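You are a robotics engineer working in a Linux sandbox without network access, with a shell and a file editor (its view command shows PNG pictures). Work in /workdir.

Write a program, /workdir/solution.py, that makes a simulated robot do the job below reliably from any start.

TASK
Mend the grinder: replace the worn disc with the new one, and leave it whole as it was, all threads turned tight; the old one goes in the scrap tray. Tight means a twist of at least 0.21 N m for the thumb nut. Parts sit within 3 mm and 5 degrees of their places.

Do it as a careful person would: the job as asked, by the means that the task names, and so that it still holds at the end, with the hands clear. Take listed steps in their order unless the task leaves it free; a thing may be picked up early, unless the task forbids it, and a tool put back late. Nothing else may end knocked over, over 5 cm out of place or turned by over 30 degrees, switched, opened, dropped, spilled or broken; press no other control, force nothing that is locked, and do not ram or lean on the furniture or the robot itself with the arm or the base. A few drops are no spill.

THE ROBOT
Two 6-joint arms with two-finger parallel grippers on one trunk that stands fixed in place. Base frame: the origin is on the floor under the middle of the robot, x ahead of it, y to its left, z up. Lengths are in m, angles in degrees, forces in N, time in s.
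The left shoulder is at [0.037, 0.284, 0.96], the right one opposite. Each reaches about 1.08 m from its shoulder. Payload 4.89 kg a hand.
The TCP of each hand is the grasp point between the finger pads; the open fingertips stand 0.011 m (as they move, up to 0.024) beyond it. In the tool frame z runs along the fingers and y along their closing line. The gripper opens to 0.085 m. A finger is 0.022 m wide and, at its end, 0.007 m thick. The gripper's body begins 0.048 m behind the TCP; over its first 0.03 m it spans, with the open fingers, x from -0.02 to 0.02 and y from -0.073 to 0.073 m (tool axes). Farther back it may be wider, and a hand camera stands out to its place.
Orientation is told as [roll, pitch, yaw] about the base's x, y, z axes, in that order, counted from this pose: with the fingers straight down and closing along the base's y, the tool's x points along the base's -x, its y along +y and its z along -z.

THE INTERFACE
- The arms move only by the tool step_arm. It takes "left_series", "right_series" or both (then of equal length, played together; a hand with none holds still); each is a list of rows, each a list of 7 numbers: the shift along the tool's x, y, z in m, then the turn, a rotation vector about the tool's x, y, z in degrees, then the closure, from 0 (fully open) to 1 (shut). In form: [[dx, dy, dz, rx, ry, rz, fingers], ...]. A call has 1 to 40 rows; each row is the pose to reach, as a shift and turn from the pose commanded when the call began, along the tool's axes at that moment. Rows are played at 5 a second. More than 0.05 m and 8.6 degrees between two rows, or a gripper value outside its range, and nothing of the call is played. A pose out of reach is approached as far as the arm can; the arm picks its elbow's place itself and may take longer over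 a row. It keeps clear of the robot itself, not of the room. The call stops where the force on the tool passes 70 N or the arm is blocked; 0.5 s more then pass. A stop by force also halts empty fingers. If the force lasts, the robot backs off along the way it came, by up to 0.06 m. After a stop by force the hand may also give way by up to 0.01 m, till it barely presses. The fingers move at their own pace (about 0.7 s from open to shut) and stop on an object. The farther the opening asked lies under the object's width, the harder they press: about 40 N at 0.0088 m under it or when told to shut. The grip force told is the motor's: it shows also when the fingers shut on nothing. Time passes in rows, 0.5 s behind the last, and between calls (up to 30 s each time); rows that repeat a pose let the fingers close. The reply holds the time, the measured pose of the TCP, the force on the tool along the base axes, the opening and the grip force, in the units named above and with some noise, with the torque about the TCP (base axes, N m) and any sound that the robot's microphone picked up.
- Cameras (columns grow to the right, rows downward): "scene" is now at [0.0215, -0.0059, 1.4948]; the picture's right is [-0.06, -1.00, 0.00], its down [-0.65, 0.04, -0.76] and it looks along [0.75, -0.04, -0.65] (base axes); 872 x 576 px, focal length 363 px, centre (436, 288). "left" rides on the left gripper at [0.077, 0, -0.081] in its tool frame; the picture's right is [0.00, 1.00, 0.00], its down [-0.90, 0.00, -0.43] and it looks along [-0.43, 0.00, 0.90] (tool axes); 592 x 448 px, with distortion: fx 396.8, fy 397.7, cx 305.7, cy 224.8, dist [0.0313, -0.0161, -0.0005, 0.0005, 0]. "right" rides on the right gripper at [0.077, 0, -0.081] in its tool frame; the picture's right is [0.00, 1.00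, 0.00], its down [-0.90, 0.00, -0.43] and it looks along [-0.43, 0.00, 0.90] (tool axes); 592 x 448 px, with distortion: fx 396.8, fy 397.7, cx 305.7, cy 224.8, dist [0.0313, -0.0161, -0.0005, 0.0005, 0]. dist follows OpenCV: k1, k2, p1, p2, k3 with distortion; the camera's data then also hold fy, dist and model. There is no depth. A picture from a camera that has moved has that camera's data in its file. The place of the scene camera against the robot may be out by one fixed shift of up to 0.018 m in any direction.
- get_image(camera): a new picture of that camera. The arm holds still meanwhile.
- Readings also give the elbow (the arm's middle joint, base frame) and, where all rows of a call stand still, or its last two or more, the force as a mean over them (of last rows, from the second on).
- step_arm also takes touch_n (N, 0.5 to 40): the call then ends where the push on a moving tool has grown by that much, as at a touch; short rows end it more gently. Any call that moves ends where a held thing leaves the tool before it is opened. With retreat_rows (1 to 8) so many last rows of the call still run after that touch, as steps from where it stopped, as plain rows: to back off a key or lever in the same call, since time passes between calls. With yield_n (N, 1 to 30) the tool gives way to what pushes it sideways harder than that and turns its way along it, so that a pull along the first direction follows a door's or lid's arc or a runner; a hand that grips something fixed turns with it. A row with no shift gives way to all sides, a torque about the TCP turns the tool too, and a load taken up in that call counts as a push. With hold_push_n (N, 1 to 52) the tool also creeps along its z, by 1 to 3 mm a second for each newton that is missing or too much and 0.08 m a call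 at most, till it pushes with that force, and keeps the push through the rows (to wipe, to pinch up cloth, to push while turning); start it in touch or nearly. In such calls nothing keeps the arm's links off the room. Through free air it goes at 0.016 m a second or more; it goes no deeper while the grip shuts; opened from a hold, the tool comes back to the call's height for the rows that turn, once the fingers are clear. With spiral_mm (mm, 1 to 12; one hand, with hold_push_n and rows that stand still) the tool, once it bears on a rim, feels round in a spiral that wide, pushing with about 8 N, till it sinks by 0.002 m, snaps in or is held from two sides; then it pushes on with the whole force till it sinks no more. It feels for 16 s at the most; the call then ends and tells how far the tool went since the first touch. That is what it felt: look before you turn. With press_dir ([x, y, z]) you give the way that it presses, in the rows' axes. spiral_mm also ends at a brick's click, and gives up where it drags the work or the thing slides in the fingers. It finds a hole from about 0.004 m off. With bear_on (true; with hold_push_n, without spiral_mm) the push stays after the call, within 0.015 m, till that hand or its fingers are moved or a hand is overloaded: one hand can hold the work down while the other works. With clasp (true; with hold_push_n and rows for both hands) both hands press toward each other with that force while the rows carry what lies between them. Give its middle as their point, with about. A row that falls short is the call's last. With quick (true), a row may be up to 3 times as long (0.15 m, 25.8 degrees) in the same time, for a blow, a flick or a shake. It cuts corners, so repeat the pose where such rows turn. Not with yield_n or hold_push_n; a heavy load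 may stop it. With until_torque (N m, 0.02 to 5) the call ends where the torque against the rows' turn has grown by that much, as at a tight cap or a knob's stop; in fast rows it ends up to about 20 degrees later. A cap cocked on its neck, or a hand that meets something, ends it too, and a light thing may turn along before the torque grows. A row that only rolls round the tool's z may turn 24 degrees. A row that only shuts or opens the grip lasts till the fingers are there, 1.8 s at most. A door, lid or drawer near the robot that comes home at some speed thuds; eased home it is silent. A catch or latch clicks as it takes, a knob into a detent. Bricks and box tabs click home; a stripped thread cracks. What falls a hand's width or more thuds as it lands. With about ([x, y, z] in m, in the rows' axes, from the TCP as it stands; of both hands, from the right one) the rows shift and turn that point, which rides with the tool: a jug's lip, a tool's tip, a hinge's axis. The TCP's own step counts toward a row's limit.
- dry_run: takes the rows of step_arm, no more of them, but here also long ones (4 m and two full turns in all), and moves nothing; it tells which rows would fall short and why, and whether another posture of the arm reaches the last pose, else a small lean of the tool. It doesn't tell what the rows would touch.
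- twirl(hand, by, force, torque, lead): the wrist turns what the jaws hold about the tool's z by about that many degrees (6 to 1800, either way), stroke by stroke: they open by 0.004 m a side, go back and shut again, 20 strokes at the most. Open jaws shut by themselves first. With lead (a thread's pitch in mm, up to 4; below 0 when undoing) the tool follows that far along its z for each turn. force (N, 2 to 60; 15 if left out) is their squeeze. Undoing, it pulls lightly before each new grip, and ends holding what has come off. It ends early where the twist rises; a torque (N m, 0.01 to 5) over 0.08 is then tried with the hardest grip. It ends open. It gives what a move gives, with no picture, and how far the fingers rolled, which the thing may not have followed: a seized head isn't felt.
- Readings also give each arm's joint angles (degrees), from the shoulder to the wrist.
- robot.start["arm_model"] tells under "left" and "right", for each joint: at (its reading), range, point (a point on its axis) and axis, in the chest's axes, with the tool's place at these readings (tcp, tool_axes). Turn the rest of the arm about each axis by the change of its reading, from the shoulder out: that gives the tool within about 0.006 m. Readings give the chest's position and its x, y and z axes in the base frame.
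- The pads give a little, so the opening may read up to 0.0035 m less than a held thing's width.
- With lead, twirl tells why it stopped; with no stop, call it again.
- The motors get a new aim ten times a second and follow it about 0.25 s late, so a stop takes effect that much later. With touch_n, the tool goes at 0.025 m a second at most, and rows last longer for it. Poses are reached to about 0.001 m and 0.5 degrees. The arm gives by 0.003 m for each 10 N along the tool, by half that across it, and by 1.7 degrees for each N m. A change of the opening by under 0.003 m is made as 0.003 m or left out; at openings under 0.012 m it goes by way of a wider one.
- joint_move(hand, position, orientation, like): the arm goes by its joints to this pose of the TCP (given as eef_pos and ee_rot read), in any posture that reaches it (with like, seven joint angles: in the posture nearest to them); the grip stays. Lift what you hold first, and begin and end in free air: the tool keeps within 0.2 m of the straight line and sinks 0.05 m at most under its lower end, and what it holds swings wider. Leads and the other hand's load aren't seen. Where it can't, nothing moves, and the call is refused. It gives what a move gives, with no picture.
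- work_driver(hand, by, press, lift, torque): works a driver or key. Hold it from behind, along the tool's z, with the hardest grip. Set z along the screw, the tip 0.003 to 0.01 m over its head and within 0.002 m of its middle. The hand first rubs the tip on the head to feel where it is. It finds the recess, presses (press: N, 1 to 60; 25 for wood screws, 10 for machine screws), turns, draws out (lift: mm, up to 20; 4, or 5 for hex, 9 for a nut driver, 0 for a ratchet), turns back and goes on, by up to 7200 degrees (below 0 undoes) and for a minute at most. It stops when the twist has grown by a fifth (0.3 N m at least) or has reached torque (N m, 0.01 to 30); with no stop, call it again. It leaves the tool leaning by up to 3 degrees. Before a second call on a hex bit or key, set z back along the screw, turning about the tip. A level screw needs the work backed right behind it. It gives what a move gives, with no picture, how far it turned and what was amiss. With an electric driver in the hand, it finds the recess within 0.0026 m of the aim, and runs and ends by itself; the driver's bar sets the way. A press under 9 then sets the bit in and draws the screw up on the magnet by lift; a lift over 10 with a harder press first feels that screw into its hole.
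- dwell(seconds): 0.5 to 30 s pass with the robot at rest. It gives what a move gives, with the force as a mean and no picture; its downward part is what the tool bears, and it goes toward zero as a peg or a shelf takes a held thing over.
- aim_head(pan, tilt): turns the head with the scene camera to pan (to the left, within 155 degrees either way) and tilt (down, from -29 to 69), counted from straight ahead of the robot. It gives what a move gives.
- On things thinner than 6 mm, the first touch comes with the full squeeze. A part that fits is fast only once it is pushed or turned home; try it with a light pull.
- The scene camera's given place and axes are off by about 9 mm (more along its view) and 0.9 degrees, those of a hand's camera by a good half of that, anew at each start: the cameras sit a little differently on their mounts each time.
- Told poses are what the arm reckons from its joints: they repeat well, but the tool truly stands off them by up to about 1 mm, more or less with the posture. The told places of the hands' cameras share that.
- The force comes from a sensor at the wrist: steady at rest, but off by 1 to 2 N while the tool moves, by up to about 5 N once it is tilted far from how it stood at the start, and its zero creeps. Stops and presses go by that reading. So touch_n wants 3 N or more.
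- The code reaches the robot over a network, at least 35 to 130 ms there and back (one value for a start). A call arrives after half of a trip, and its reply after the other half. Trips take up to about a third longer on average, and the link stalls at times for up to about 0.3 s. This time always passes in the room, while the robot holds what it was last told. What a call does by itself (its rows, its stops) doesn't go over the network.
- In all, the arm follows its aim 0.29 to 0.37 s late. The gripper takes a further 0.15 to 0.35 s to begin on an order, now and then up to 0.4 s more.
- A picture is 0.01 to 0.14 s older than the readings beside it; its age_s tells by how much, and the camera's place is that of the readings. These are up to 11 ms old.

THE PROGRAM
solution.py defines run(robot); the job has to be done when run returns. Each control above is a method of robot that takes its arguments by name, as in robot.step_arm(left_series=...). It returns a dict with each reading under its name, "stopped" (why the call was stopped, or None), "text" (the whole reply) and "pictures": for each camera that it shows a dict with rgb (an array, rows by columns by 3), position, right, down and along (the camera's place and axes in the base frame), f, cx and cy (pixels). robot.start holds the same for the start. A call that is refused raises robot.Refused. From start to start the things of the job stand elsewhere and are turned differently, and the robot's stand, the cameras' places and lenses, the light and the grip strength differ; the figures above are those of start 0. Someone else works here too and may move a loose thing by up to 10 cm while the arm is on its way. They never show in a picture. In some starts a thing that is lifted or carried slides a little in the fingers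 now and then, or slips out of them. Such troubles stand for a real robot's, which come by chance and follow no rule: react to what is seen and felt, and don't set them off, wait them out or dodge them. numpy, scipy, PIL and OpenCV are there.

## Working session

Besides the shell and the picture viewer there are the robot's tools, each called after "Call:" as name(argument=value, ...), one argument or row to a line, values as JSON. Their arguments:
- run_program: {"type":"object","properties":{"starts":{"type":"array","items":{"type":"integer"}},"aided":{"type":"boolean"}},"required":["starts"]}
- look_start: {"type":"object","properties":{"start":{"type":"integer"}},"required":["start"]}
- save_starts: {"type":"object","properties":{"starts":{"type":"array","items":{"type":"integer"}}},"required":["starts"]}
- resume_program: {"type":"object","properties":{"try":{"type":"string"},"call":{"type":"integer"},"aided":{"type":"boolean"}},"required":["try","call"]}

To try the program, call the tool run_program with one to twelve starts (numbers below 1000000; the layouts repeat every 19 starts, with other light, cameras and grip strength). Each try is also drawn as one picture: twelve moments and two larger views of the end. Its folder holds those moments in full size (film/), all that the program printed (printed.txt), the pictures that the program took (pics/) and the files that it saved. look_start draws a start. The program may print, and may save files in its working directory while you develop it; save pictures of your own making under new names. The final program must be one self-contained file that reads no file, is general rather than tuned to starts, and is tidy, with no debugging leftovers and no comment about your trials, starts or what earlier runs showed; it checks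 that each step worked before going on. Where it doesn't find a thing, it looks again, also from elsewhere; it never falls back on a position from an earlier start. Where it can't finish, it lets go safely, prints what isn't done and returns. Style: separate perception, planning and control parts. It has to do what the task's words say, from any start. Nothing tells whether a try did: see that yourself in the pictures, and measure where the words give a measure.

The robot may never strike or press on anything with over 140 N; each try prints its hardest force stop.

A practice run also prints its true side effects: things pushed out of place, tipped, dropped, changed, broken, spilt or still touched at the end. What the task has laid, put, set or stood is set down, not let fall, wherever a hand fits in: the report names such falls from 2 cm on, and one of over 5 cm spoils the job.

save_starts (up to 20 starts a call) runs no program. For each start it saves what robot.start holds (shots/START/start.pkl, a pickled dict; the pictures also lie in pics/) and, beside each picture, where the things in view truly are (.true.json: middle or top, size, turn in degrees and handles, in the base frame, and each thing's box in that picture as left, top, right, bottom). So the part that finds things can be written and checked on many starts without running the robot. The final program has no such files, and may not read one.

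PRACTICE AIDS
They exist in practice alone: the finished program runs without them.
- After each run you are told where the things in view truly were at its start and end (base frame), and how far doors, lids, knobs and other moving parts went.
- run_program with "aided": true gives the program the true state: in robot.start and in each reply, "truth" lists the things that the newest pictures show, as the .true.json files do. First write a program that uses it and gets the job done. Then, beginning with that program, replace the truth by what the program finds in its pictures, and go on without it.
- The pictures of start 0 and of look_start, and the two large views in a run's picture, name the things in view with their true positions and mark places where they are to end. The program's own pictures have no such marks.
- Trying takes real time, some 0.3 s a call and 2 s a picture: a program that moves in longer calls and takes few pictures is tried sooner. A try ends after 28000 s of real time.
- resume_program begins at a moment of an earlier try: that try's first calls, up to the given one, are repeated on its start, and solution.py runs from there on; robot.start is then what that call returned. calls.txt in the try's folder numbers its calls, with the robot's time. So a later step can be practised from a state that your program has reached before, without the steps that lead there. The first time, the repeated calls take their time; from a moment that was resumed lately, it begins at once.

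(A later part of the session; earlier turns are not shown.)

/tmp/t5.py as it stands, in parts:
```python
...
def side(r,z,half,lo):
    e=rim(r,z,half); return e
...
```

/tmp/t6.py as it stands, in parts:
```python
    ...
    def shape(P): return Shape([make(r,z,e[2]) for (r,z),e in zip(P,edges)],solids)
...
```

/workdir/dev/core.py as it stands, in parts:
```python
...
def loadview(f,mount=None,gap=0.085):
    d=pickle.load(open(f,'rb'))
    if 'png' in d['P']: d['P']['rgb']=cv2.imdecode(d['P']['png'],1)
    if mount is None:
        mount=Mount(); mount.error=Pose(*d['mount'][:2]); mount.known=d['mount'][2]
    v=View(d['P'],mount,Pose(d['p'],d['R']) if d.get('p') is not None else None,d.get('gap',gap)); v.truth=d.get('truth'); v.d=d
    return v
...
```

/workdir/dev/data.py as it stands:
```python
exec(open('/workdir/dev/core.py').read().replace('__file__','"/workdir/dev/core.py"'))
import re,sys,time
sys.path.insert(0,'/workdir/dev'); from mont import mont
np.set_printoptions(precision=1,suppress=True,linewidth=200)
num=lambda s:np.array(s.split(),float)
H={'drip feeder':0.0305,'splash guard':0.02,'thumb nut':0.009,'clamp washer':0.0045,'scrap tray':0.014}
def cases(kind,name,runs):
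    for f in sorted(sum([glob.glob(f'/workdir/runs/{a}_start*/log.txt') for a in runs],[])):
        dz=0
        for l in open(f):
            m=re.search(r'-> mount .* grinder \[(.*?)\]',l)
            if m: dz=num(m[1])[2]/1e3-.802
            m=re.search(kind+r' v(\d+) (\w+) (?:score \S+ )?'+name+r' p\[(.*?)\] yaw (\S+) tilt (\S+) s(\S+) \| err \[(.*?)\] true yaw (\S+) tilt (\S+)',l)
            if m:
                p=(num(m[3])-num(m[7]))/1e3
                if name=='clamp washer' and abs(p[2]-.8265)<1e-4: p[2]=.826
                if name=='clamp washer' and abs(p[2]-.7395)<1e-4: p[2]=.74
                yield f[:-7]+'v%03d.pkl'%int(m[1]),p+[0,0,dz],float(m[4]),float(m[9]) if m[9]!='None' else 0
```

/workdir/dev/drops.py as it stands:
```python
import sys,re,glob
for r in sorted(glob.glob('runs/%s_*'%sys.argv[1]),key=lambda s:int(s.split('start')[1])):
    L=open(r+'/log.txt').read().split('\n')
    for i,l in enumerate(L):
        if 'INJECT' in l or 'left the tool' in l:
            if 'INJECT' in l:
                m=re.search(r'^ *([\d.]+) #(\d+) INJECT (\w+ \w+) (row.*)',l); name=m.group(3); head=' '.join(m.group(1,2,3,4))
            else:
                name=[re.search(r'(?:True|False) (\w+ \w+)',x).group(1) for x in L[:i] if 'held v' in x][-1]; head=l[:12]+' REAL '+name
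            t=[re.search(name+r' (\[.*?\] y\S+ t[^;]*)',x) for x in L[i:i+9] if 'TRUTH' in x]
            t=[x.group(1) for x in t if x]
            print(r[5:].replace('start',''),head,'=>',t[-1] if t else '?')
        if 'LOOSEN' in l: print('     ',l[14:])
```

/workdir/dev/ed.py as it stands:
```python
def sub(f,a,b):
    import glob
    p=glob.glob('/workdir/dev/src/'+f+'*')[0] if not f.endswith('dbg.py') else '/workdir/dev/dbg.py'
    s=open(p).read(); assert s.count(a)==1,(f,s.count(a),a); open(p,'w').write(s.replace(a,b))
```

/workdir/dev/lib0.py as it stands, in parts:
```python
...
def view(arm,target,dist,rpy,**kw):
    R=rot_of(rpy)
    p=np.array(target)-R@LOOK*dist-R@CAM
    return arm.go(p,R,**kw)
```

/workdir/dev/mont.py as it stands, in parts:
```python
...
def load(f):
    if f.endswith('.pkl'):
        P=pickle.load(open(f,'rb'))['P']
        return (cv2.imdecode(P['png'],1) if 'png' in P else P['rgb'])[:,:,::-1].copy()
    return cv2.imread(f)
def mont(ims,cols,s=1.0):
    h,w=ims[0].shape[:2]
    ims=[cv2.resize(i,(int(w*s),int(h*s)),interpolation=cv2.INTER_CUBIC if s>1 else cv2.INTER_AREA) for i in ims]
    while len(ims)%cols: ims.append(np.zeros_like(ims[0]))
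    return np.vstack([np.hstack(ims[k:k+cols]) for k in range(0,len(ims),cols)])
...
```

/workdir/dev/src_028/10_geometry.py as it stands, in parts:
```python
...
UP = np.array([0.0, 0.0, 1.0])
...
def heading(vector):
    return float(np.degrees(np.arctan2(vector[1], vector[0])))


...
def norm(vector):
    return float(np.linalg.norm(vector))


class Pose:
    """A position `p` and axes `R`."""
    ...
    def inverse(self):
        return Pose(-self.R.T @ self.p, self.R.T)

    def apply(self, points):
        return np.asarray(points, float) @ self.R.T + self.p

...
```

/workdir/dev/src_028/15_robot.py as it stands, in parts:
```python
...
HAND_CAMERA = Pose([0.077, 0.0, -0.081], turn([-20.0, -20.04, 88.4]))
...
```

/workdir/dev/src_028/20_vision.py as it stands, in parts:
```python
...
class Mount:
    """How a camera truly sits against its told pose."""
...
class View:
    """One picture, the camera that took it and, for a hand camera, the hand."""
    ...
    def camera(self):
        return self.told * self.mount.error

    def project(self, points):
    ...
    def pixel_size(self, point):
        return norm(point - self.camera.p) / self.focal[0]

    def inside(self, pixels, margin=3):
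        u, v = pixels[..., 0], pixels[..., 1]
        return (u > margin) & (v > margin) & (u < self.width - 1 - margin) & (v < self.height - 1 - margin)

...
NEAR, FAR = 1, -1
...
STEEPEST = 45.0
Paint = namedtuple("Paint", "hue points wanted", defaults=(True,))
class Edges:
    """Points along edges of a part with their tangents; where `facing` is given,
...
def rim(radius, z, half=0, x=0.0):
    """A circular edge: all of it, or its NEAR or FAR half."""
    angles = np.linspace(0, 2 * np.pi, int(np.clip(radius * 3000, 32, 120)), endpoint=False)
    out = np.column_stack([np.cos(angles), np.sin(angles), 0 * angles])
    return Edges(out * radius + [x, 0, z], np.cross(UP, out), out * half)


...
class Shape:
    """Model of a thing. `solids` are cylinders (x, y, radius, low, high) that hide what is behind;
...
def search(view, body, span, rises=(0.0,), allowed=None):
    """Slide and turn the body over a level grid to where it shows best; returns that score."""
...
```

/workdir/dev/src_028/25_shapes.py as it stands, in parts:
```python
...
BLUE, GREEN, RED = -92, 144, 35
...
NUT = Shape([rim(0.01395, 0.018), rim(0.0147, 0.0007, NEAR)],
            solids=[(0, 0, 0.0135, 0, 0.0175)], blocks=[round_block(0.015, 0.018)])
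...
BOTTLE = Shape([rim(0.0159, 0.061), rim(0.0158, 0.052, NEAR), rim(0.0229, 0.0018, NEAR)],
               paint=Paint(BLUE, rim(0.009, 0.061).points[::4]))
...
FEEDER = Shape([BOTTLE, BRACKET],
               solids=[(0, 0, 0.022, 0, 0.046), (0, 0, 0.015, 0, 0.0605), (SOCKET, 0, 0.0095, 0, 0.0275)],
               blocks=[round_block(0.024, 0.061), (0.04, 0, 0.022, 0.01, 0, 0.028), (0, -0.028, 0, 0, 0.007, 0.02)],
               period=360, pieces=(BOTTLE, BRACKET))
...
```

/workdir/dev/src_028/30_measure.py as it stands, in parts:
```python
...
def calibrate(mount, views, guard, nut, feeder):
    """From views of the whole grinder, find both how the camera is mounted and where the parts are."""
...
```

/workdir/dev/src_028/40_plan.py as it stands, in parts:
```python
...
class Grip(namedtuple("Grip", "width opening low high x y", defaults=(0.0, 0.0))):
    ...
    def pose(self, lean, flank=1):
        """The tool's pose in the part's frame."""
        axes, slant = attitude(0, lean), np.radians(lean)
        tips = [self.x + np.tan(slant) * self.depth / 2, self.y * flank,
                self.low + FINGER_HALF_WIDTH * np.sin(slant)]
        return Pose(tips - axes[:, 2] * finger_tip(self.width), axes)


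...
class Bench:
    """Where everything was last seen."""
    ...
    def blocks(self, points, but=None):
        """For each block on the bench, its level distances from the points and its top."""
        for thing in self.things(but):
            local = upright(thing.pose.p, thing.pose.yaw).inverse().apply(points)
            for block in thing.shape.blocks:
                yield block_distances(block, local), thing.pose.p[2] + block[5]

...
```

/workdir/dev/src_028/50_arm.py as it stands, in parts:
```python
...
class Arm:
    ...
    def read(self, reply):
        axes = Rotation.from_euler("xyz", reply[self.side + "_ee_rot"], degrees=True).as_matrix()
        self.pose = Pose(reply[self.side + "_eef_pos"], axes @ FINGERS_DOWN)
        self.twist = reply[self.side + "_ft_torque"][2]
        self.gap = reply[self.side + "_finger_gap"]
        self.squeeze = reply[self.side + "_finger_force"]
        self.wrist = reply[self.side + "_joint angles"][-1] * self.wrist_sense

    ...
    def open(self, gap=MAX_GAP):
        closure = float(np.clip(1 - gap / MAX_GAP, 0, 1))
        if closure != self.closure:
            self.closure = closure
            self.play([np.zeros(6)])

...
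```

Call:
run_program(
  starts=[212,213,214,215,216,217,218,219,220,221,222,223],
)

```text
start 212: the program ran to its end; ended at 873 s after 418 calls; force stops 0; side effects: none; picture: runs/029_start212/film.png
truly, at the start (base frame, m): new disc middle [0.787, 0.329, 0.752], turned -133.0 degrees; clamp washer middle [0.8, 0.05, 0.831], turned -90.0 degrees; splash guard middle [0.8, 0.05, 0.822], turned -90.0 degrees; drip feeder middle [0.865, 0.045, 0.89], turned -90.0 degrees; thumb nut middle [0.8, 0.05, 0.844], turned -90.0 degrees; worn disc middle [0.8, 0.05, 0.814], turned -90.0 degrees; lap scrap top [0.713, -0.196, 0.744], turned -81.0 degrees; scrap tray middle [0.713, -0.196, 0.754], turned -81.0 degrees
truly, at the end (base frame, m): new disc middle [0.8, 0.05, 0.814], turned -133.0 degrees; clamp washer middle [0.8, 0.05, 0.831], turned -90.0 degrees; splash guard middle [0.8, 0.049, 0.822], turned -89.0 degrees; drip feeder middle [0.865, 0.045, 0.89], turned -90.0 degrees; thumb nut middle [0.8, 0.05, 0.844], turned 27.0 degrees; worn disc middle [0.713, -0.197, 0.756], turned -90.0 degrees; lap scrap top [0.713, -0.196, 0.744], turned -81.0 degrees
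The thumb nut took a twist of 0.39 N m.
The grinder is whole again with the new disc, and the worn one is in the scrap tray.

start 213: the program ran to its end; ended at 834 s after 417 calls; force stops 0; side effects: none; picture: runs/029_start213/film.png
truly, at the start (base frame, m): new disc middle [0.824, 0.189, 0.752], turned 104.0 degrees; clamp washer middle [0.8, 0.0, 0.831], turned -90.0 degrees; splash guard middle [0.8, 0.0, 0.822], turned -90.0 degrees; drip feeder middle [0.865, -0.005, 0.89], turned -90.0 degrees; thumb nut middle [0.8, 0.0, 0.844], turned -90.0 degrees; worn disc middle [0.8, 0.0, 0.814], turned -90.0 degrees; lap scrap top [0.867, -0.197, 0.744], turned -83.0 degrees
truly, at the end (base frame, m): new disc middle [0.8, 0.0, 0.814], turned 113.0 degrees; clamp washer middle [0.8, 0.0, 0.831], turned -90.0 degrees; splash guard middle [0.8, 0.001, 0.822], turned -89.0 degrees; drip feeder middle [0.865, -0.005, 0.89], turned -90.0 degrees; thumb nut middle [0.8, 0.0, 0.844], turned 26.0 degrees; worn disc middle [0.867, -0.197, 0.756], turned -90.0 degrees; lap scrap top [0.867, -0.197, 0.744], turned -83.0 degrees
The thumb nut took a twist of 0.40 N m.
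The grinder is whole again with the new disc, and the worn one is in the scrap tray.

start 214: the program ran to its end; ended at 888 s after 442 calls; force stops 0; side effects: none; picture: runs/029_start214/film.png
truly, at the start (base frame, m): new disc middle [0.865, 0.21, 0.752], turned -22.0 degrees; clamp washer middle [0.8, 0.0, 0.831], turned -90.0 degrees; splash guard middle [0.8, 0.0, 0.822], turned -90.0 degrees; drip feeder middle [0.865, -0.005, 0.89], turned -90.0 degrees; thumb nut middle [0.8, 0.0, 0.844], turned -90.0 degrees; worn disc middle [0.8, 0.0, 0.814], turned -90.0 degrees; lap scrap top [0.783, -0.276, 0.744], turned -69.0 degrees
truly, at the end (base frame, m): new disc middle [0.8, 0.0, 0.814], turned -23.0 degrees; clamp washer middle [0.8, 0.0, 0.831], turned -100.0 degrees; splash guard middle [0.801, 0.0, 0.822], turned -91.0 degrees; drip feeder middle [0.865, -0.005, 0.89], turned -90.0 degrees; thumb nut middle [0.8, 0.0, 0.844], turned -14.0 degrees; worn disc middle [0.783, -0.276, 0.756], turned -66.0 degrees; lap scrap top [0.783, -0.276, 0.744], turned -69.0 degrees
The thumb nut took a twist of 0.38 N m.
The grinder is whole again with the new disc, and the worn one is in the scrap tray.

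start 215: the program ran to its end; ended at 850 s after 426 calls; force stops 0; side effects: none; picture: runs/029_start215/film.png
truly, at the start (base frame, m): new disc middle [0.86, 0.219, 0.752], turned -39.0 degrees; clamp washer middle [0.8, 0.0, 0.831], turned -90.0 degrees; splash guard middle [0.8, 0.0, 0.822], turned -90.0 degrees; drip feeder middle [0.865, -0.005, 0.89], turned -90.0 degrees; thumb nut middle [0.8, 0.0, 0.844], turned -90.0 degrees; worn disc middle [0.8, 0.0, 0.814], turned -90.0 degrees; lap scrap top [0.761, -0.218, 0.744], turned -81.0 degrees; scrap tray middle [0.761, -0.218, 0.754], turned -81.0 degrees
truly, at the end (base frame, m): new disc middle [0.8, -0.001, 0.814], turned -38.0 degrees; clamp washer middle [0.8, 0.0, 0.831], turned -90.0 degrees; splash guard middle [0.801, 0.0, 0.822], turned -91.0 degrees; drip feeder middle [0.865, -0.005, 0.89], turned -90.0 degrees; thumb nut middle [0.8, 0.0, 0.844], turned -14.0 degrees; worn disc middle [0.762, -0.218, 0.756], turned -90.0 degrees; lap scrap top [0.761, -0.218, 0.744], turned -81.0 degrees
The thumb nut took a twist of 0.36 N m.
The grinder is whole again with the new disc, and the worn one is in the scrap tray.

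start 216: the program ran to its end; ended at 789 s after 405 calls; force stops 0; side effects: none; picture: runs/029_start216/film.png
truly, at the start (base frame, m): new disc middle [0.807, 0.123, 0.752], turned 173.0 degrees; clamp washer middle [0.8, -0.1, 0.831], turned -90.0 degrees; splash guard middle [0.8, -0.1, 0.822], turned -90.0 degrees; drip feeder middle [0.865, -0.105, 0.89], turned -90.0 degrees; thumb nut middle [0.8, -0.1, 0.844], turned -90.0 degrees; worn disc middle [0.8, -0.1, 0.814], turned -90.0 degrees; lap scrap top [0.843, -0.335, 0.744], turned -76.0 degrees
truly, at the end (base frame, m): new disc middle [0.801, -0.1, 0.814], turned 173.0 degrees; clamp washer middle [0.8, -0.101, 0.831], turned -84.0 degrees; splash guard middle [0.8, -0.1, 0.822], turned -92.0 degrees; drip feeder middle [0.865, -0.106, 0.89], turned -90.0 degrees; thumb nut middle [0.8, -0.1, 0.844], turned -15.0 degrees; worn disc middle [0.842, -0.336, 0.756], turned -74.0 degrees; lap scrap top [0.843, -0.335, 0.744], turned -76.0 degrees
The thumb nut took a twist of 0.43 N m.
The grinder is whole again with the new disc, and the worn one is in the scrap tray.

start 217: the program ran to its end; ended at 731 s after 329 calls; force stops 0; side effects: none; picture: runs/029_start217/film.png
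truly, at the start (base frame, m): new disc middle [0.693, 0.308, 0.752], turned 133.0 degrees; clamp washer middle [0.8, 0.05, 0.831], turned -90.0 degrees; splash guard middle [0.8, 0.05, 0.822], turned -90.0 degrees; drip feeder middle [0.865, 0.045, 0.89], turned -90.0 degrees; thumb nut middle [0.8, 0.05, 0.844], turned -90.0 degrees; worn disc middle [0.8, 0.05, 0.814], turned -90.0 degrees; lap scrap top [0.892, -0.159, 0.744], turned -63.0 degrees
truly, at the end (base frame, m): new disc middle [0.693, 0.308, 0.752], turned 133.0 degrees; clamp washer middle [0.8, 0.05, 0.831], turned -90.0 degrees; splash guard middle [0.74, 0.57, 0.76], turned -89.0 degrees; drip feeder middle [0.848, 0.435, 0.771], turned -90.0 degrees; thumb nut middle [0.85, 0.258, 0.755], turned -15.0 degrees; worn disc middle [0.8, 0.05, 0.814], turned -90.0 degrees; lap scrap top [0.892, -0.159, 0.744], turned -63.0 degrees
Trying again: the thumb nut isn't in the fingers.
Trying again: there is no grip on the thumb nut.
Trying again: there is no grip on the thumb nut.
Trying again: there is no grip on the thumb nut.
Trying again: there is no grip on the thumb nut.
Stopped: there is no grip on the thumb nut. Not done: take the thumb nut off; take the clamp washer off; lay the worn disc in the scrap tray; put the new disc on; put the clamp washer on; screw the thumb nut tight; put the splash guard on; put the drip feeder on; make sure that the worn disc is still in the tray.

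start 218: the program ran to its end; ended at 939 s after 458 calls; force stops 0; side effects: none; picture: runs/029_start218/film.png
truly, at the start (base frame, m): new disc middle [0.787, 0.216, 0.752], turned -92.0 degrees; clamp washer middle [0.8, 0.0, 0.831], turned -90.0 degrees; splash guard middle [0.8, 0.0, 0.822], turned -90.0 degrees; drip feeder middle [0.865, -0.005, 0.89], turned -90.0 degrees; thumb nut middle [0.8, 0.0, 0.844], turned -90.0 degrees; worn disc middle [0.8, 0.0, 0.814], turned -90.0 degrees; lap scrap top [0.787, -0.262, 0.744], turned -110.0 degrees; scrap tray middle [0.787, -0.262, 0.754], turned -110.0 degrees
truly, at the end (base frame, m): new disc middle [0.799, 0.0, 0.814], turned -93.0 degrees; clamp washer middle [0.8, -0.001, 0.831], turned -90.0 degrees; splash guard middle [0.8, 0.001, 0.822], turned -91.0 degrees; drip feeder middle [0.865, -0.005, 0.89], turned -90.0 degrees; thumb nut middle [0.8, 0.0, 0.844], turned -13.0 degrees; worn disc middle [0.788, -0.262, 0.756], turned -105.0 degrees; lap scrap top [0.787, -0.262, 0.744], turned -110.0 degrees
The thumb nut took a twist of 0.41 N m.
The grinder is whole again with the new disc, and the worn one is in the scrap tray.

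start 219: the program ran to its end; ended at 875 s after 425 calls; force stops 0; side effects: none; picture: runs/029_start219/film.png
truly, at the start (base frame, m): new disc middle [0.829, 0.188, 0.752], turned -32.0 degrees; clamp washer middle [0.8, 0.0, 0.831], turned -90.0 degrees; splash guard middle [0.8, 0.0, 0.822], turned -90.0 degrees; drip feeder middle [0.865, -0.005, 0.89], turned -90.0 degrees; thumb nut middle [0.8, 0.0, 0.844], turned -90.0 degrees; worn disc middle [0.8, 0.0, 0.814], turned -90.0 degrees; lap scrap top [0.773, -0.22, 0.744], turned -77.0 degrees
truly, at the end (base frame, m): new disc middle [0.8, 0.0, 0.814], turned -22.0 degrees; clamp washer middle [0.8, 0.0, 0.831], turned -88.0 degrees; splash guard middle [0.799, 0.0, 0.822], turned -91.0 degrees; drip feeder middle [0.865, -0.005, 0.89], turned -90.0 degrees; thumb nut middle [0.8, 0.0, 0.844], turned -73.0 degrees; worn disc middle [0.773, -0.221, 0.756], turned -75.0 degrees; lap scrap top [0.773, -0.22, 0.744], turned -77.0 degrees
Trying again: the clamp washer has been moved.
The thumb nut took a twist of 0.44 N m.
The grinder is whole again with the new disc, and the worn one is in the scrap tray.

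start 220: the program ran to its end; ended at 1036 s after 514 calls; force stops 0; side effects: none; picture: runs/029_start220/film.png
truly, at the start (base frame, m): new disc middle [0.849, 0.294, 0.752], turned 49.0 degrees; clamp washer middle [0.8, -0.05, 0.831], turned -90.0 degrees; splash guard middle [0.8, -0.05, 0.822], turned -90.0 degrees; drip feeder middle [0.865, -0.055, 0.89], turned -90.0 degrees; thumb nut middle [0.8, -0.05, 0.844], turned -90.0 degrees; worn disc middle [0.8, -0.05, 0.814], turned -90.0 degrees; lap scrap top [0.852, -0.322, 0.744], turned -105.0 degrees; scrap tray middle [0.852, -0.322, 0.754], turned -105.0 degrees
truly, at the end (base frame, m): new disc middle [0.8, -0.05, 0.814], turned 50.0 degrees; clamp washer middle [0.8, -0.05, 0.831], turned -114.0 degrees; splash guard middle [0.8, -0.05, 0.822], turned -98.0 degrees; drip feeder middle [0.865, -0.055, 0.89], turned -90.0 degrees; thumb nut middle [0.8, -0.05, 0.844], turned -14.0 degrees; worn disc middle [0.852, -0.321, 0.756], turned -105.0 degrees; lap scrap top [0.852, -0.322, 0.744], turned -105.0 degrees
The thumb nut took a twist of 0.39 N m.
Trying again: the splash guard isn't in the fingers.
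Trying again: the splash guard isn't in the fingers.
Trying again: the drip feeder isn't in the fingers.
The grinder is whole again with the new disc, and the worn one is in the scrap tray.

start 221: the program ran to its end; ended at 820 s after 421 calls; force stops 0; side effects: none; picture: runs/029_start221/film.png
truly, at the start (base frame, m): new disc middle [0.761, 0.145, 0.752], turned 39.0 degrees; clamp washer middle [0.8, -0.05, 0.831], turned -90.0 degrees; splash guard middle [0.8, -0.05, 0.822], turned -90.0 degrees; drip feeder middle [0.865, -0.055, 0.89], turned -90.0 degrees; thumb nut middle [0.8, -0.05, 0.844], turned -90.0 degrees; worn disc middle [0.8, -0.05, 0.814], turned -90.0 degrees; lap scrap top [0.744, -0.246, 0.744], turned -89.0 degrees; scrap tray middle [0.744, -0.246, 0.754], turned -89.0 degrees
truly, at the end (base frame, m): new disc middle [0.8, -0.051, 0.814], turned 36.0 degrees; clamp washer middle [0.8, -0.05, 0.831], turned -100.0 degrees; splash guard middle [0.801, -0.05, 0.822], turned -89.0 degrees; drip feeder middle [0.865, -0.056, 0.89], turned -90.0 degrees; thumb nut middle [0.8, -0.05, 0.844], turned -15.0 degrees; worn disc middle [0.745, -0.246, 0.756], turned -94.0 degrees; lap scrap top [0.744, -0.246, 0.744], turned -89.0 degrees
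The thumb nut took a twist of 0.38 N m.
The grinder is whole again with the new disc, and the worn one is in the scrap tray.

start 222: the program ran to its end; ended at 825 s after 402 calls; force stops 0; side effects: none; picture: runs/029_start222/film.png
truly, at the start (base frame, m): new disc middle [0.786, 0.321, 0.752], turned -39.0 degrees; clamp washer middle [0.8, 0.1, 0.831], turned -90.0 degrees; splash guard middle [0.8, 0.1, 0.822], turned -90.0 degrees; drip feeder middle [0.865, 0.095, 0.89], turned -90.0 degrees; thumb nut middle [0.8, 0.1, 0.844], turned -90.0 degrees; worn disc middle [0.8, 0.1, 0.814], turned -90.0 degrees; lap scrap top [0.734, -0.144, 0.744], turned -82.0 degrees; scrap tray middle [0.734, -0.144, 0.754], turned -82.0 degrees
truly, at the end (base frame, m): new disc middle [0.8, 0.1, 0.814], turned -39.0 degrees; clamp washer middle [0.799, 0.1, 0.831], turned -90.0 degrees; splash guard middle [0.8, 0.101, 0.822], turned -92.0 degrees; drip feeder middle [0.865, 0.095, 0.89], turned -90.0 degrees; thumb nut middle [0.8, 0.1, 0.844], turned 23.0 degrees; worn disc middle [0.734, -0.143, 0.756], turned -90.0 degrees; lap scrap top [0.734, -0.144, 0.744], turned -82.0 degrees
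The thumb nut took a twist of 0.49 N m.
The grinder is whole again with the new disc, and the worn one is in the scrap tray.

start 223: the program ran to its end; ended at 942 s after 471 calls; force stops 0; side effects: none; picture: runs/029_start223/film.png
truly, at the start (base frame, m): new disc middle [0.803, 0.165, 0.752], turned 157.0 degrees; clamp washer middle [0.8, 0.0, 0.831], turned -90.0 degrees; splash guard middle [0.8, 0.0, 0.822], turned -90.0 degrees; drip feeder middle [0.865, -0.005, 0.89], turned -90.0 degrees; thumb nut middle [0.8, 0.0, 0.844], turned -90.0 degrees; worn disc middle [0.8, 0.0, 0.814], turned -90.0 degrees; lap scrap top [0.837, -0.269, 0.744], turned -89.0 degrees
truly, at the end (base frame, m): new disc middle [0.8, 0.0, 0.814], turned 157.0 degrees; clamp washer middle [0.8, 0.0, 0.831], turned -84.0 degrees; splash guard middle [0.8, 0.0, 0.822], turned -94.0 degrees; drip feeder middle [0.865, -0.005, 0.89], turned -90.0 degrees; thumb nut middle [0.8, 0.0, 0.844], turned -12.0 degrees; worn disc middle [0.838, -0.269, 0.756], turned -90.0 degrees; lap scrap top [0.837, -0.269, 0.744], turned -89.0 degrees
The thumb nut took a twist of 0.36 N m.
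Trying again: the drip feeder isn't in the fingers.
The grinder is whole again with the new disc, and the worn one is in the scrap tray.
```

```bash
cd /workdir && ls runs/029_start217/pics | grep -v json | tail -62 | tr '\n' ' '; echo; sed -n '175,240p' runs/029_start217/calls.txt | tr '\n' ';'; cat dev/mont.py; cat dev/core.py
```

```text
166_left.png 173_left.png 181_left.png 189_left.png 197_left.png 204_left.png 210_left.png 219_scene.png 222_left.png 225_left.png 228_left.png 232_left.png 235_left.png 238_left.png 240_left.png 244_left.png 247_left.png 250_left.png 253_left.png 257_left.png 259_left.png 261_left.png 263_left.png 267_left.png 270_left.png 273_left.png 276_left.png 279_left.png 282_left.png 284_left.png 286_left.png 288_left.png 291_left.png 295_left.png 298_left.png 301_left.png 304_left.png 307_left.png 309_left.png 311_left.png 313_left.png 315_left.png 318_left.png 320_left.png 322_left.png 324_left.png 327_left.png 329_left.png 331_left.png 333_left.png 335_left.png 340_right.png 342_right.png 344_right.png 348_scene.png 351_right.png 355_scene.png 358_right.png 362_scene.png 365_right.png 369_scene.png 372_right.png 
175 339.1 s step_arm;176 339.2 s get_image;177 340.3 s step_arm;178 343.6 s step_arm;179 345.1 s step_arm;180 346.2 s step_arm;181 347.1 s step_arm;182 353.8 s step_arm;183 354.9 s aim_head;184 354.9 s get_image;185 356.4 s step_arm;186 362.9 s step_arm;187 363.0 s get_image;188 366.4 s step_arm;189 368.5 s step_arm;190 368.5 s get_image;191 371.6 s step_arm;192 373.1 s step_arm;193 373.1 s get_image;194 376.2 s step_arm;195 377.7 s step_arm;196 377.8 s get_image;197 380.7 s step_arm;198 382.2 s step_arm;199 382.2 s get_image;200 386.5 s step_arm;201 388.0 s step_arm;202 388.0 s get_image;203 393.9 s step_arm;204 394.0 s get_image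;205 397.6 s step_arm;206 399.1 s step_arm;207 399.2 s get_image;208 402.3 s step_arm;209 403.8 s step_arm;210 403.8 s get_image;211 406.9 s step_arm;212 408.4 s step_arm;213 408.4 s get_image;214 411.3 s step_arm;215 412.8 s step_arm;216 412.9 s get_image;217 417.2 s step_arm;218 418.7 s step_arm;219 418.7 s get_image;220 422.9 s step_arm;221 422.9 s get_image;222 432.1 s step_arm;223 432.1 s get_image;224 435.9 s step_arm;225 436.0 s get_image;226 440.6 s step_arm;227 442.1 s step_arm;228 442.1 s get_image;229 445.2 s step_arm;230 446.7 s step_arm;231 446.8 s get_image;232 449.9 s step_arm;233 451.3 s step_arm;234 451.4 s get_image;235 454.3 s step_arm;236 455.8 s step_arm;237 455.8 s get_image;238 460.1 s step_arm;239 461.6 s step_arm;240 461.7 s get_image;import sys,cv2,numpy as np,pickle
def load(f):
    if f.endswith('.pkl'):
        P=pickle.load(open(f,'rb'))['P']
        return (cv2.imdecode(P['png'],1) if 'png' in P else P['rgb'])[:,:,::-1].copy()
    return cv2.imread(f)
def mont(ims,cols,s=1.0):
    h,w=ims[0].shape[:2]
    ims=[cv2.resize(i,(int(w*s),int(h*s)),interpolation=cv2.INTER_CUBIC if s>1 else cv2.INTER_AREA) for i in ims]
    while len(ims)%cols: ims.append(np.zeros_like(ims[0]))
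    return np.vstack([np.hstack(ims[k:k+cols]) for k in range(0,len(ims),cols)])
if __name__=='__main__':
    out,cols,s=sys.argv[1],int(sys.argv[2]),float(sys.argv[3])
    cv2.imwrite(out,mont([load(f)[::-1,::-1].copy() if ('scene' not in f and 'film' not in f) else load(f) for f in sys.argv[4:]],cols,s))
import os,glob
_d=os.path.dirname(os.path.abspath(__file__))
for _f in sorted(glob.glob(_d+'/src/*.py')): exec(compile(open(_f).read(),_f,'exec'))
import pickle
def loadview(f,mount=None,gap=0.085):
    d=pickle.load(open(f,'rb'))
    if 'png' in d['P']: d['P']['rgb']=cv2.imdecode(d['P']['png'],1)
    if mount is None:
        mount=Mount(); mount.error=Pose(*d['mount'][:2]); mount.known=d['mount'][2]
    v=View(d['P'],mount,Pose(d['p'],d['R']) if d.get('p') is not None else None,d.get('gap',gap)); v.truth=d.get('truth'); v.d=d
    return v
def draw(view,bodies,s=2,others=(),crop=None,flip=True):
    im=cv2.resize(view.rgb[:,:,::-1],None,fx=s,fy=s,interpolation=cv2.INTER_CUBIC)
    allp=[]
    for b in bodies:
        m=Matches(view,b,[*bodies,*others],1.5)
        if not len(m.local): continue
        px=view.project(b.pose.apply(m.local)); e=m.errors(); allp.append(px)
        for p,w,ee in zip(px,m.weights,e):
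            c=(0,255,0) if (w>0.2 and abs(ee)<1) else (0,0,255)
            cv2.circle(im,tuple(np.round(((p+0.5)*s-0.5)*16).astype(int)),16,c,-1,cv2.LINE_AA,4)
    if crop and allp:
        c=(np.vstack(allp).min(0)+np.vstack(allp).max(0))/2*s
        im=cv2.getRectSubPix(im,(crop,crop),(float(round(c[0]))+.5,float(round(c[1]))+.5))
    return im[::-1,::-1].copy() if flip else im
```

```bash
cd /workdir/runs/029_start217/pics && python3 /workdir/dev/mont.py /tmp/m.png 3 0.7 210_left.png 222_left.png 240_left.png 340_right.png 344_right.png 372_right.png; cat 340_right.json | head -c 600
```

```text
{"position": [0.8756, -0.0302, 0.9045], "right": [0.0011, 1.0, 0.0057], "down": [0.564, -0.0053, 0.8258], "along": [0.8258, 0.0023, -0.564], "f": 396.8, "cx": 305.7, "cy": 224.8, "fy": 397.7, "dist": [0.0313, -0.0161, -0.0005, 0.0005, 0], "model": "radial", "age_s": 0.028}
```

View /tmp/m.png

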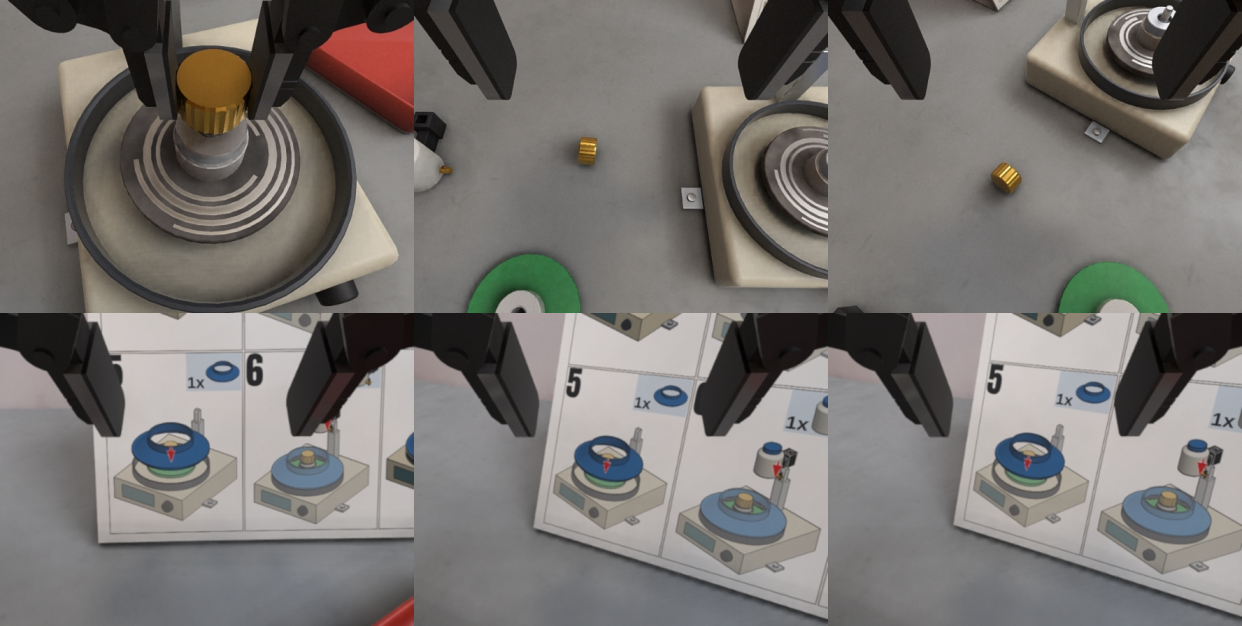

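```bash
cd /workdir && (python3 dev/drops.py 026; python3 dev/drops.py 027) | grep -i "feeder\|nut" | cut -c1-150; python3 - <<'EOF'
import cv2,glob,numpy as np,sys
sys.path.insert(0,'dev'); from mont import mont
ims=[]
for r in sorted(glob.glob('runs/028_start*')+glob.glob('runs/029_start*'))[:20]:
    f=sorted(glob.glob(r+'/film/*'))[-1]
    f=sorted(glob.glob(r+'/pics/*scene.png'))[1]
    im=cv2.imread(f); ims.append(im[150:370,230:650])
cv2.imwrite('/tmp/m.png',mont(ims,5,0.55))
EOF
```

```text
026_0 354.4 178 thumb nut row 9 of 23 [ 734.5 -209.7  799.3] => [744, -180, 753] y-108.0 t0
026_3 92.5 47 drip feeder row 5 of 27 [841.2 183.5 846.4] => [334, 863, 16] y-34.0 t106
026_6   94.5 #47   REAL drip feeder => [871, -375, 771] y-79.0 t0
026_7 91.7 47 drip feeder row 14 of 26 [ 779.6 -413.3  803.4] => [851, -336, 775] y-74.0 t0
026_7 415.4 212 thumb nut row 12 of 20 [ 701.3 -347.   784.7] => [719, -304, 749] y-112.0 t0
026_7  474.8 #247  REAL thumb nut => [713, -309, 749] y-98.0 t0
026_7 896.8 455 thumb nut row 5 of 21 [ 722.  -301.2  802.8] => [709, -334, 749] y-82.0 t0
026_7 1211.0 634 drip feeder row 2 of 28 [ 760.8 -494.3  785.1] => [808, -499, 771] y-84.0 t0
026_8 93.0 47 drip feeder row 13 of 23 [833.4 341.6 785. ] => [892, 325, 771] y-136.0 t0
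026_8 411.8 211 thumb nut row 7 of 14 [816.2 213.1 789.8] => [819, 191, 749] y-92.0 t0
026_8 892.2 427 thumb nut row 9 of 18 [820.  123.9 845. ] => [830, 166, 749] y-44.0 t0
026_8 1277.9 659 drip feeder row 13 of 26 [824.8 206.1 822.1] => [906, 209, 771] y-95.0 t0
026_9 91.5 47 drip feeder row 16 of 28 [ 760.7 -345.1  803.9] => [826, -238, 768] y-19.0 t90
026_11 93.0 47 drip feeder row 10 of 27 [ 782.6 -280.1  804.2] => [810, -187, 764] y17.0 t90
026_12 362.9 178 thumb nut row 16 of 30 [ 852.6 -397.   787.3] => [849, -365, 749] y-109.0 t0
026_15 96.3 47 drip feeder row 19 of 27 [ 832.6 -461.3  785.2] => [881, -411, 771] y-74.0 t0
026_16 618.9 268 thumb nut row 7 of 13 [ 691.7 -143.7  809.7] => [715, -118, 749] y-81.0 t0
026_16 1066.9 486 thumb nut row 1 of 16 [867.5 174.5 784.8] => [881, 215, 749] y-80.0 t0
027_0 437.7 212 thumb nut row 16 of 32 [ 737.7 -354.2  820.4] => [742, -321, 749] y-111.0 t0
027_1 87.4 45 drip feeder row 16 of 23 [809.8 432.6 785.6] => [862, 420, 778] y-102.0 t20
027_1 610.3 318 thumb nut row 0 of 19 [739.  342.3 784.9] => [729, 361, 749] y-69.0 t0
027_1 860.5 452 drip feeder row 5 of 21 [859.7 309.9 785. ] => [905, 343, 771] y-92.0 t0
027_2 86.9 45 drip feeder row 11 of 16 [760.3 319.9 784.2] => [817, 310, 771] y-106.0 t0
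027_5 437.4 212 thumb nut row 8 of 15 [709.  166.7 785.9] => [720, 143, 749] y-86.0 t0
027_5 1098.8 550 drip feeder row 2 of 30 [ 831.2 -451.9  786. ] => [887, -462, 764] y-10.0 t90
027_6   92.5 #47   REAL drip feeder => [838, -446, 771] y-70.0 t0
027_6 1057.0 550 drip feeder row 3 of 26 [ 822.  -366.5  784.1] => [880, -366, 771] y-112.0 t0
027_9 86.9 47 drip feeder row 5 of 28 [ 812.7 -133.8  847.9] => [785, -321, 775] y72.0 t90
027_10 90.2 47 drip feeder row 7 of 26 [ 835.2 -172.4  804.1] => [934, -140, 764] y-23.0 t90
027_12 360.3 178 thumb nut row 20 of 23 [ 718.2 -429.9  784.6] => [719, -426, 749] y-117.0 t0
027_12 618.5 297 thumb nut row 5 of 24 [ 743.8 -313.1  802.8] => [737, -341, 749] y-104.0 t0
027_12 930.4 460 drip feeder row 1 of 25 [ 811.4 -421.1  784.8] => [856, -451, 771] y-96.0 t0
027_13 395.0 207 thumb nut row 11 of 23 [722.  340.7 784.6] => ?
027_15  415.1 #209  REAL thumb nut => [705, 133, 749] y-130.0 t0
027_16 93.4 47 drip feeder row 16 of 29 [ 758.  -339.7  804.5] => [856, -277, 775] y-88.0 t0
```

View /tmp/m.png

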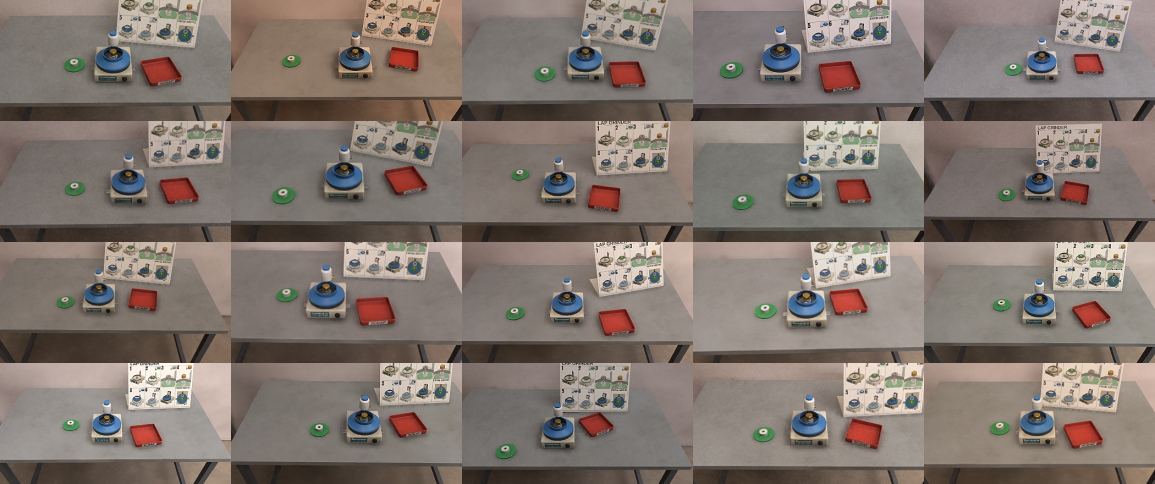

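```bash
cd /workdir && cat > /tmp/t1.py <<'EOF'
exec(open('/workdir/dev/data.py').read())
ims=[]
C=[('026_start9',47,[826,-238,768]),('026_start11',47,[810,-187,764]),('027_start5',550,[887,-462,764]),('027_start9',47,[785,-321,775]),('027_start10',47,[934,-140,764])]
for r,call,p in C:
    L=open(f'runs/{r}/log.txt').read().split('\n'); i=[k for k,l in enumerate(L) if 'INJECT drip' in l][-1]
    vs=[int(m[1]) for l in L[i:] for m in [re.search(r'detect v(\d+)',l)] if m][:9]
    print(r,vs)
    for n in vs[:3]:
        v=loadview(f'runs/{r}/v{n:03d}.pkl'); c=v.project(np.array(p)/1e3)
        ims.append(cv2.getRectSubPix(v.rgb[:,:,::-1].copy(),(160,160),tuple(map(float,c)))[::-1,::-1].copy())
L=open('runs/027_start13/log.txt').read().split('\n'); i=[k for k,l in enumerate(L) if 'INJECT thumb' in l][0]
print('\n'.join(l[:170] for l in L[i:i+14]))
for l in L[i:i+14]:
    m=re.search(r'detect v(\d+) True.*p\[(.*?)\]',l)
    if m and len(ims)<18:
        v=loadview(f'runs/027_start13/v{int(m[1]):03d}.pkl'); c=v.project(num(m[2])/1e3)
        ims.append(cv2.getRectSubPix(v.rgb[:,:,::-1].copy(),(160,160),tuple(map(float,c)))[::-1,::-1].copy())
cv2.imwrite('/tmp/m.png',mont(ims,6,1.3))
EOF
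python3 /tmp/t1.py
```

```text
026_start9 [21, 22, 28, 30, 33, 34, 35, 36, 37]
026_start11 [21, 22, 26, 28, 30, 32, 33, 34, 36]
027_start5 [153, 154, 155, 156, 157, 158, 159, 160, 161]
027_start9 [21, 22, 23, 24, 25, 29, 30, 31, 32]
027_start10 [21, 22, 23, 24, 25, 26, 27, 28, 29]
 395.0 #207 INJECT thumb nut row 11 of 23 [722.  340.7 784.6]
 396.7 #208   MISHAP in park the thumb nut isn't in the fingers
 396.7 #209    TRUTH scene 
 396.7 #210    TRUTH left 
 396.7 #210 free_hand
 406.9 #216 hunt thumb nut
 413.8 #219   detect v62 True score 0.82 thumb nut p[687.1 281.  739.7] yaw -5.1 tilt 0.0 s0.74 0.7s
 421.7 #222   detect v63 True score 0.77 thumb nut p[686.6 280.4 739.9] yaw -5.1 tilt 0.0 s0.67 0.2s
 435.6 #231   askew v64 True thumb nut p[686.4 280.4 740.4] yaw -5.1 tilt 1.5 s0.71 3 1.4s
 440.1 #233   detect v67 True score 0.84 new disc p[784.7 321.5 739.7] yaw -0.1 tilt 0.0 s1.00 0.1s
 440.1 #233 park clamp washer
 440.1 #233 choose clamp washer 
 444.2 #235   detect v68 True score 0.48 clamp washer p[800.  100.1 825.4] yaw -0.1 tilt 0.0 s0.81 0.2s
 444.2 #235   -> left lean 0 yaw 0 goal [690.1 440.2 739.6] yaw -0
```

View /tmp/m.png

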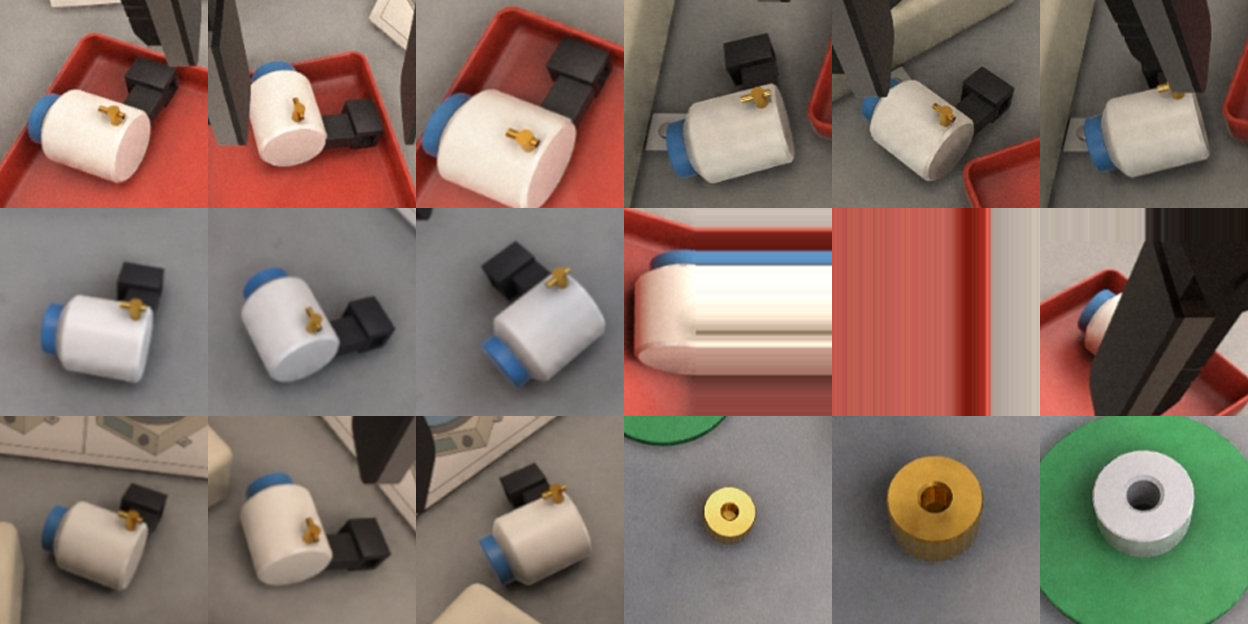

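```bash
cd /workdir && cat > /tmp/fix2.py <<'EOF'
import sys
sys.path.insert(0,'dev')
from ed import sub
sub('20','''    """Points along edges of a part with their tangents; where `facing` is given,
    a point shows only from that side."""

    def __init__(self, points, tangents, facing=None):
        self.points, self.tangents = points, tangents
        self.facing = np.zeros_like(points) if facing is None else facing
''','''    """Points along edges of a part with their tangents. Where `facing` is given, a point shows only from
    that side; where `girth` is given, it lies that far beside its line, from wherever it is seen."""

    def __init__(self, points, tangents, facing=0.0, girth=0.0):
        self.points, self.tangents = points, tangents
        self.facing, self.girth = np.zeros_like(points) + facing, np.zeros(len(points)) + girth
''')
sub('20','''def square(side, z, half=0, x=0.0):''','''def end_face(radius, z, facing):
    """The edge of a round end, which shows from before it."""
    edge = rim(radius, z)
    return Edges(edge.points, edge.tangents, facing)


def flanks(radius, low, high):
    """The two lines at which a round wall curves out of sight."""
    heights = np.repeat(np.linspace(low, high, int((high - low) * 1000)), 2)
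    return Edges(np.outer(heights, UP), np.tile(UP, (len(heights), 1)),
                 girth=np.resize([radius, -radius], len(heights)))


def square(side, z, half=0, x=0.0):''')
sub('20','''        self.solids, self.blocks, self.paint = solids, blocks, paint
        self.period, self.pieces = period, pieces
''','''        self.girth = np.concatenate([edge.girth for edge in edges])
        self.solids, self.blocks, self.paint = solids, blocks, paint
        self.period, self.pieces, self.steepest = period, pieces, steepest


def widened(points, tangents, girth, eye):
    """Edge points, those of flanks moved out from their axis to where this eye sees them."""
    if not girth.any():
        return points
    aside = np.cross(tangents, eye - points)
    return points + girth[:, None] * aside / np.linalg.norm(aside, axis=-1, keepdims=True)
''')
sub('20','''    looks the same (0: round); `pieces` are simpler shapes to search for in its stead, one by one."""

    def __init__(self, edges, solids=(), blocks=(), paint=None, period=0, pieces=()):''','''    looks the same (0: round); `pieces` are simpler shapes to search for in its stead, one by one;
    `steepest` is the tilt up to which the model holds."""

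    def __init__(self, edges, solids=(), blocks=(), paint=None, period=0, pieces=(), steepest=45.0):''')
sub('20','''STEEPEST = 45.0
''','')
sub('20','np.r_[spans, STEEPEST, STEEPEST]','np.r_[spans, shape.steepest, shape.steepest]')
sub('30','STEEPEST + 5','shape.steepest + 5')
sub('20','''        points = self.pose.apply(shape.points)
        pixels = view.project(points)
''','''        local = widened(shape.points, shape.tangents, shape.girth, self.pose.inverse().apply(eye))
        points = self.pose.apply(local)
        pixels = view.project(points)
''')
sub('20','return shape.points[shows], pixels[shows]','return local[shows], pixels[shows]')
sub('20','''        points = offsets + some
''','''        points = widened(offsets + some, tangents, shape.girth[keep], view.camera.p)
''')
sub('25','BLUE, GREEN, RED = -92, 144, 35','BLUE, GREEN, RED, BRASS = -92, 144, 35, 80')
sub('25','''TRAY = Shape(''','''TOPPLED_FEEDER = Shape([end_face(0.0159, 0.061, UP), rim(0.0159, 0.0605, NEAR), flanks(0.016, 0.053, 0.06),
                        rim(0.0158, 0.052, NEAR), flanks(0.023, 0.004, 0.042), rim(0.0229, 0.0018, NEAR),
                        end_face(0.022, 0, -UP)],
                       FEEDER.solids[:2], FEEDER.blocks[:1], BOTTLE.paint, steepest=180.0)
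TOPPLED_NUT = Shape([end_face(0.0142, 0.018, UP), rim(0.0147, 0.0173, NEAR), flanks(0.015, 0.002, 0.016),
                     rim(0.0147, 0.0007, NEAR), end_face(0.0142, 0, -UP)],
                    [(0, 0, 0.0135, 0.0005, 0.0175)], NUT.blocks,
                    Paint(BRASS, rim(0.009, 0.009).points[::8]), steepest=180.0)
BORE = Shape([rim(0.0058, 0)])
TRAY = Shape(''')
EOF
python3 /tmp/fix2.py && cat > /tmp/t2.py <<'EOF'
exec(open('/workdir/dev/data.py').read())
import json
from multiprocessing import Pool
cv2.setNumThreads(1)
def picview(f,mount,gap=0.085):
    P=json.load(open(f[:-4]+'.json')); P['rgb']=cv2.imread(f)[:,:,::-1]
    told=Pose(P['position'],Rotation.from_matrix(np.column_stack([P['right'],P['down'],P['along']])).as_matrix())
    return View(P,mount,told*HAND_CAMERA.inverse(),gap)
def calib(r,side,y):
    fs=sorted(glob.glob(r+'/pics/0[0-4]*_%s.png'%side))[1:]
    b=Bench(); b.guard.pose=Pose([0.8,y,0.802]); m=Mount()
    print(calibrate(m,[picview(f,m) for f in fs[1:8]],b.guard,b.nut,b.feeder),m.error.p*1e3)
    return m
if __name__=='__main__':
    r='runs/029_start217'; m=calib(r,'left',0.05); pickle.dump((m.error.p,m.error.R),open('/tmp/m217.pkl','wb'))
    ims=[]
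    for f in sorted(glob.glob(r+'/pics/2[2-9]*_left.png')):
        v=picview(f,m); c=v.project(np.array([0.85,0.258,0.755]))
        if v.inside(c,20):
            a=v.camera.p-[0.85,0.258,0.755]; lab=v.lab[int(c[1])-3:int(c[1])+4,int(c[0])-3:int(c[0])+4].mean((0,1))
            print(f[-12:-9],'d%.2f'%norm(a),np.round(a/norm(a),2).tolist(),'hue %.0f'%heading(lab[1:]),end='; ')
            s=int(0.06/v.pixel_size(np.array([0.85,0.258,0.755])))
            ims.append(cv2.resize(cv2.getRectSubPix(v.rgb[:,:,::-1].copy(),(s,s),tuple(map(float,c))),(150,150),interpolation=cv2.INTER_CUBIC))
    cv2.imwrite('/tmp/m.png',mont(ims[:16],8,1))
EOF
python3 /tmp/t2.py
```

```text
True [ 5.8  3.7 10.5]
222 d0.31 [-0.44, -0.09, 0.9] hue 78; 225 d0.15 [-0.38, 0.08, 0.92] hue 79; 228 d0.15 [-0.18, 0.38, 0.91] hue 83; 232 d0.15 [-0.39, 0.08, 0.92] hue 79; 235 d0.15 [-0.18, 0.38, 0.91] hue 84; 238 d0.14 [-0.25, -0.27, 0.93] hue 77; 240 d0.30 [-0.26, 0.24, 0.93] hue 81; 244 d0.15 [-0.38, 0.03, 0.93] hue 78; 247 d0.15 [-0.17, 0.35, 0.92] hue 86; 250 d0.15 [-0.38, 0.04, 0.93] hue 79; 253 d0.15 [-0.17, 0.35, 0.92] hue 85; 257 d0.15 [-0.24, -0.31, 0.92] hue 77; 259 d0.32 [-0.27, -0.42, 0.87] hue 80; 261 d0.40 [-0.72, -0.07, 0.69] hue 79; 263 d0.37 [-0.62, 0.2, 0.76] hue 81; 267 d0.15 [-0.39, 0.03, 0.92] hue 79; 270 d0.15 [-0.19, 0.34, 0.92] hue 85; 273 d0.15 [-0.39, 0.03, 0.92] hue 79; 276 d0.15 [-0.18, 0.34, 0.92] hue 86; 279 d0.15 [-0.25, -0.32, 0.92] hue 77; 282 d0.39 [-0.61, -0.35, 0.71] hue 79; 286 d0.29 [0.21, 0.32, 0.93] hue 84; 288 d0.30 [0.04, -0.68, 0.73] hue 82; 291 d0.15 [-0.4, 0.08, 0.91] hue 80; 295 d0.15 [-0.2, 0.38, 0.9] hue 84; 298 d0.15 [-0.4, 0.08, 0.91] hue 79; 
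```

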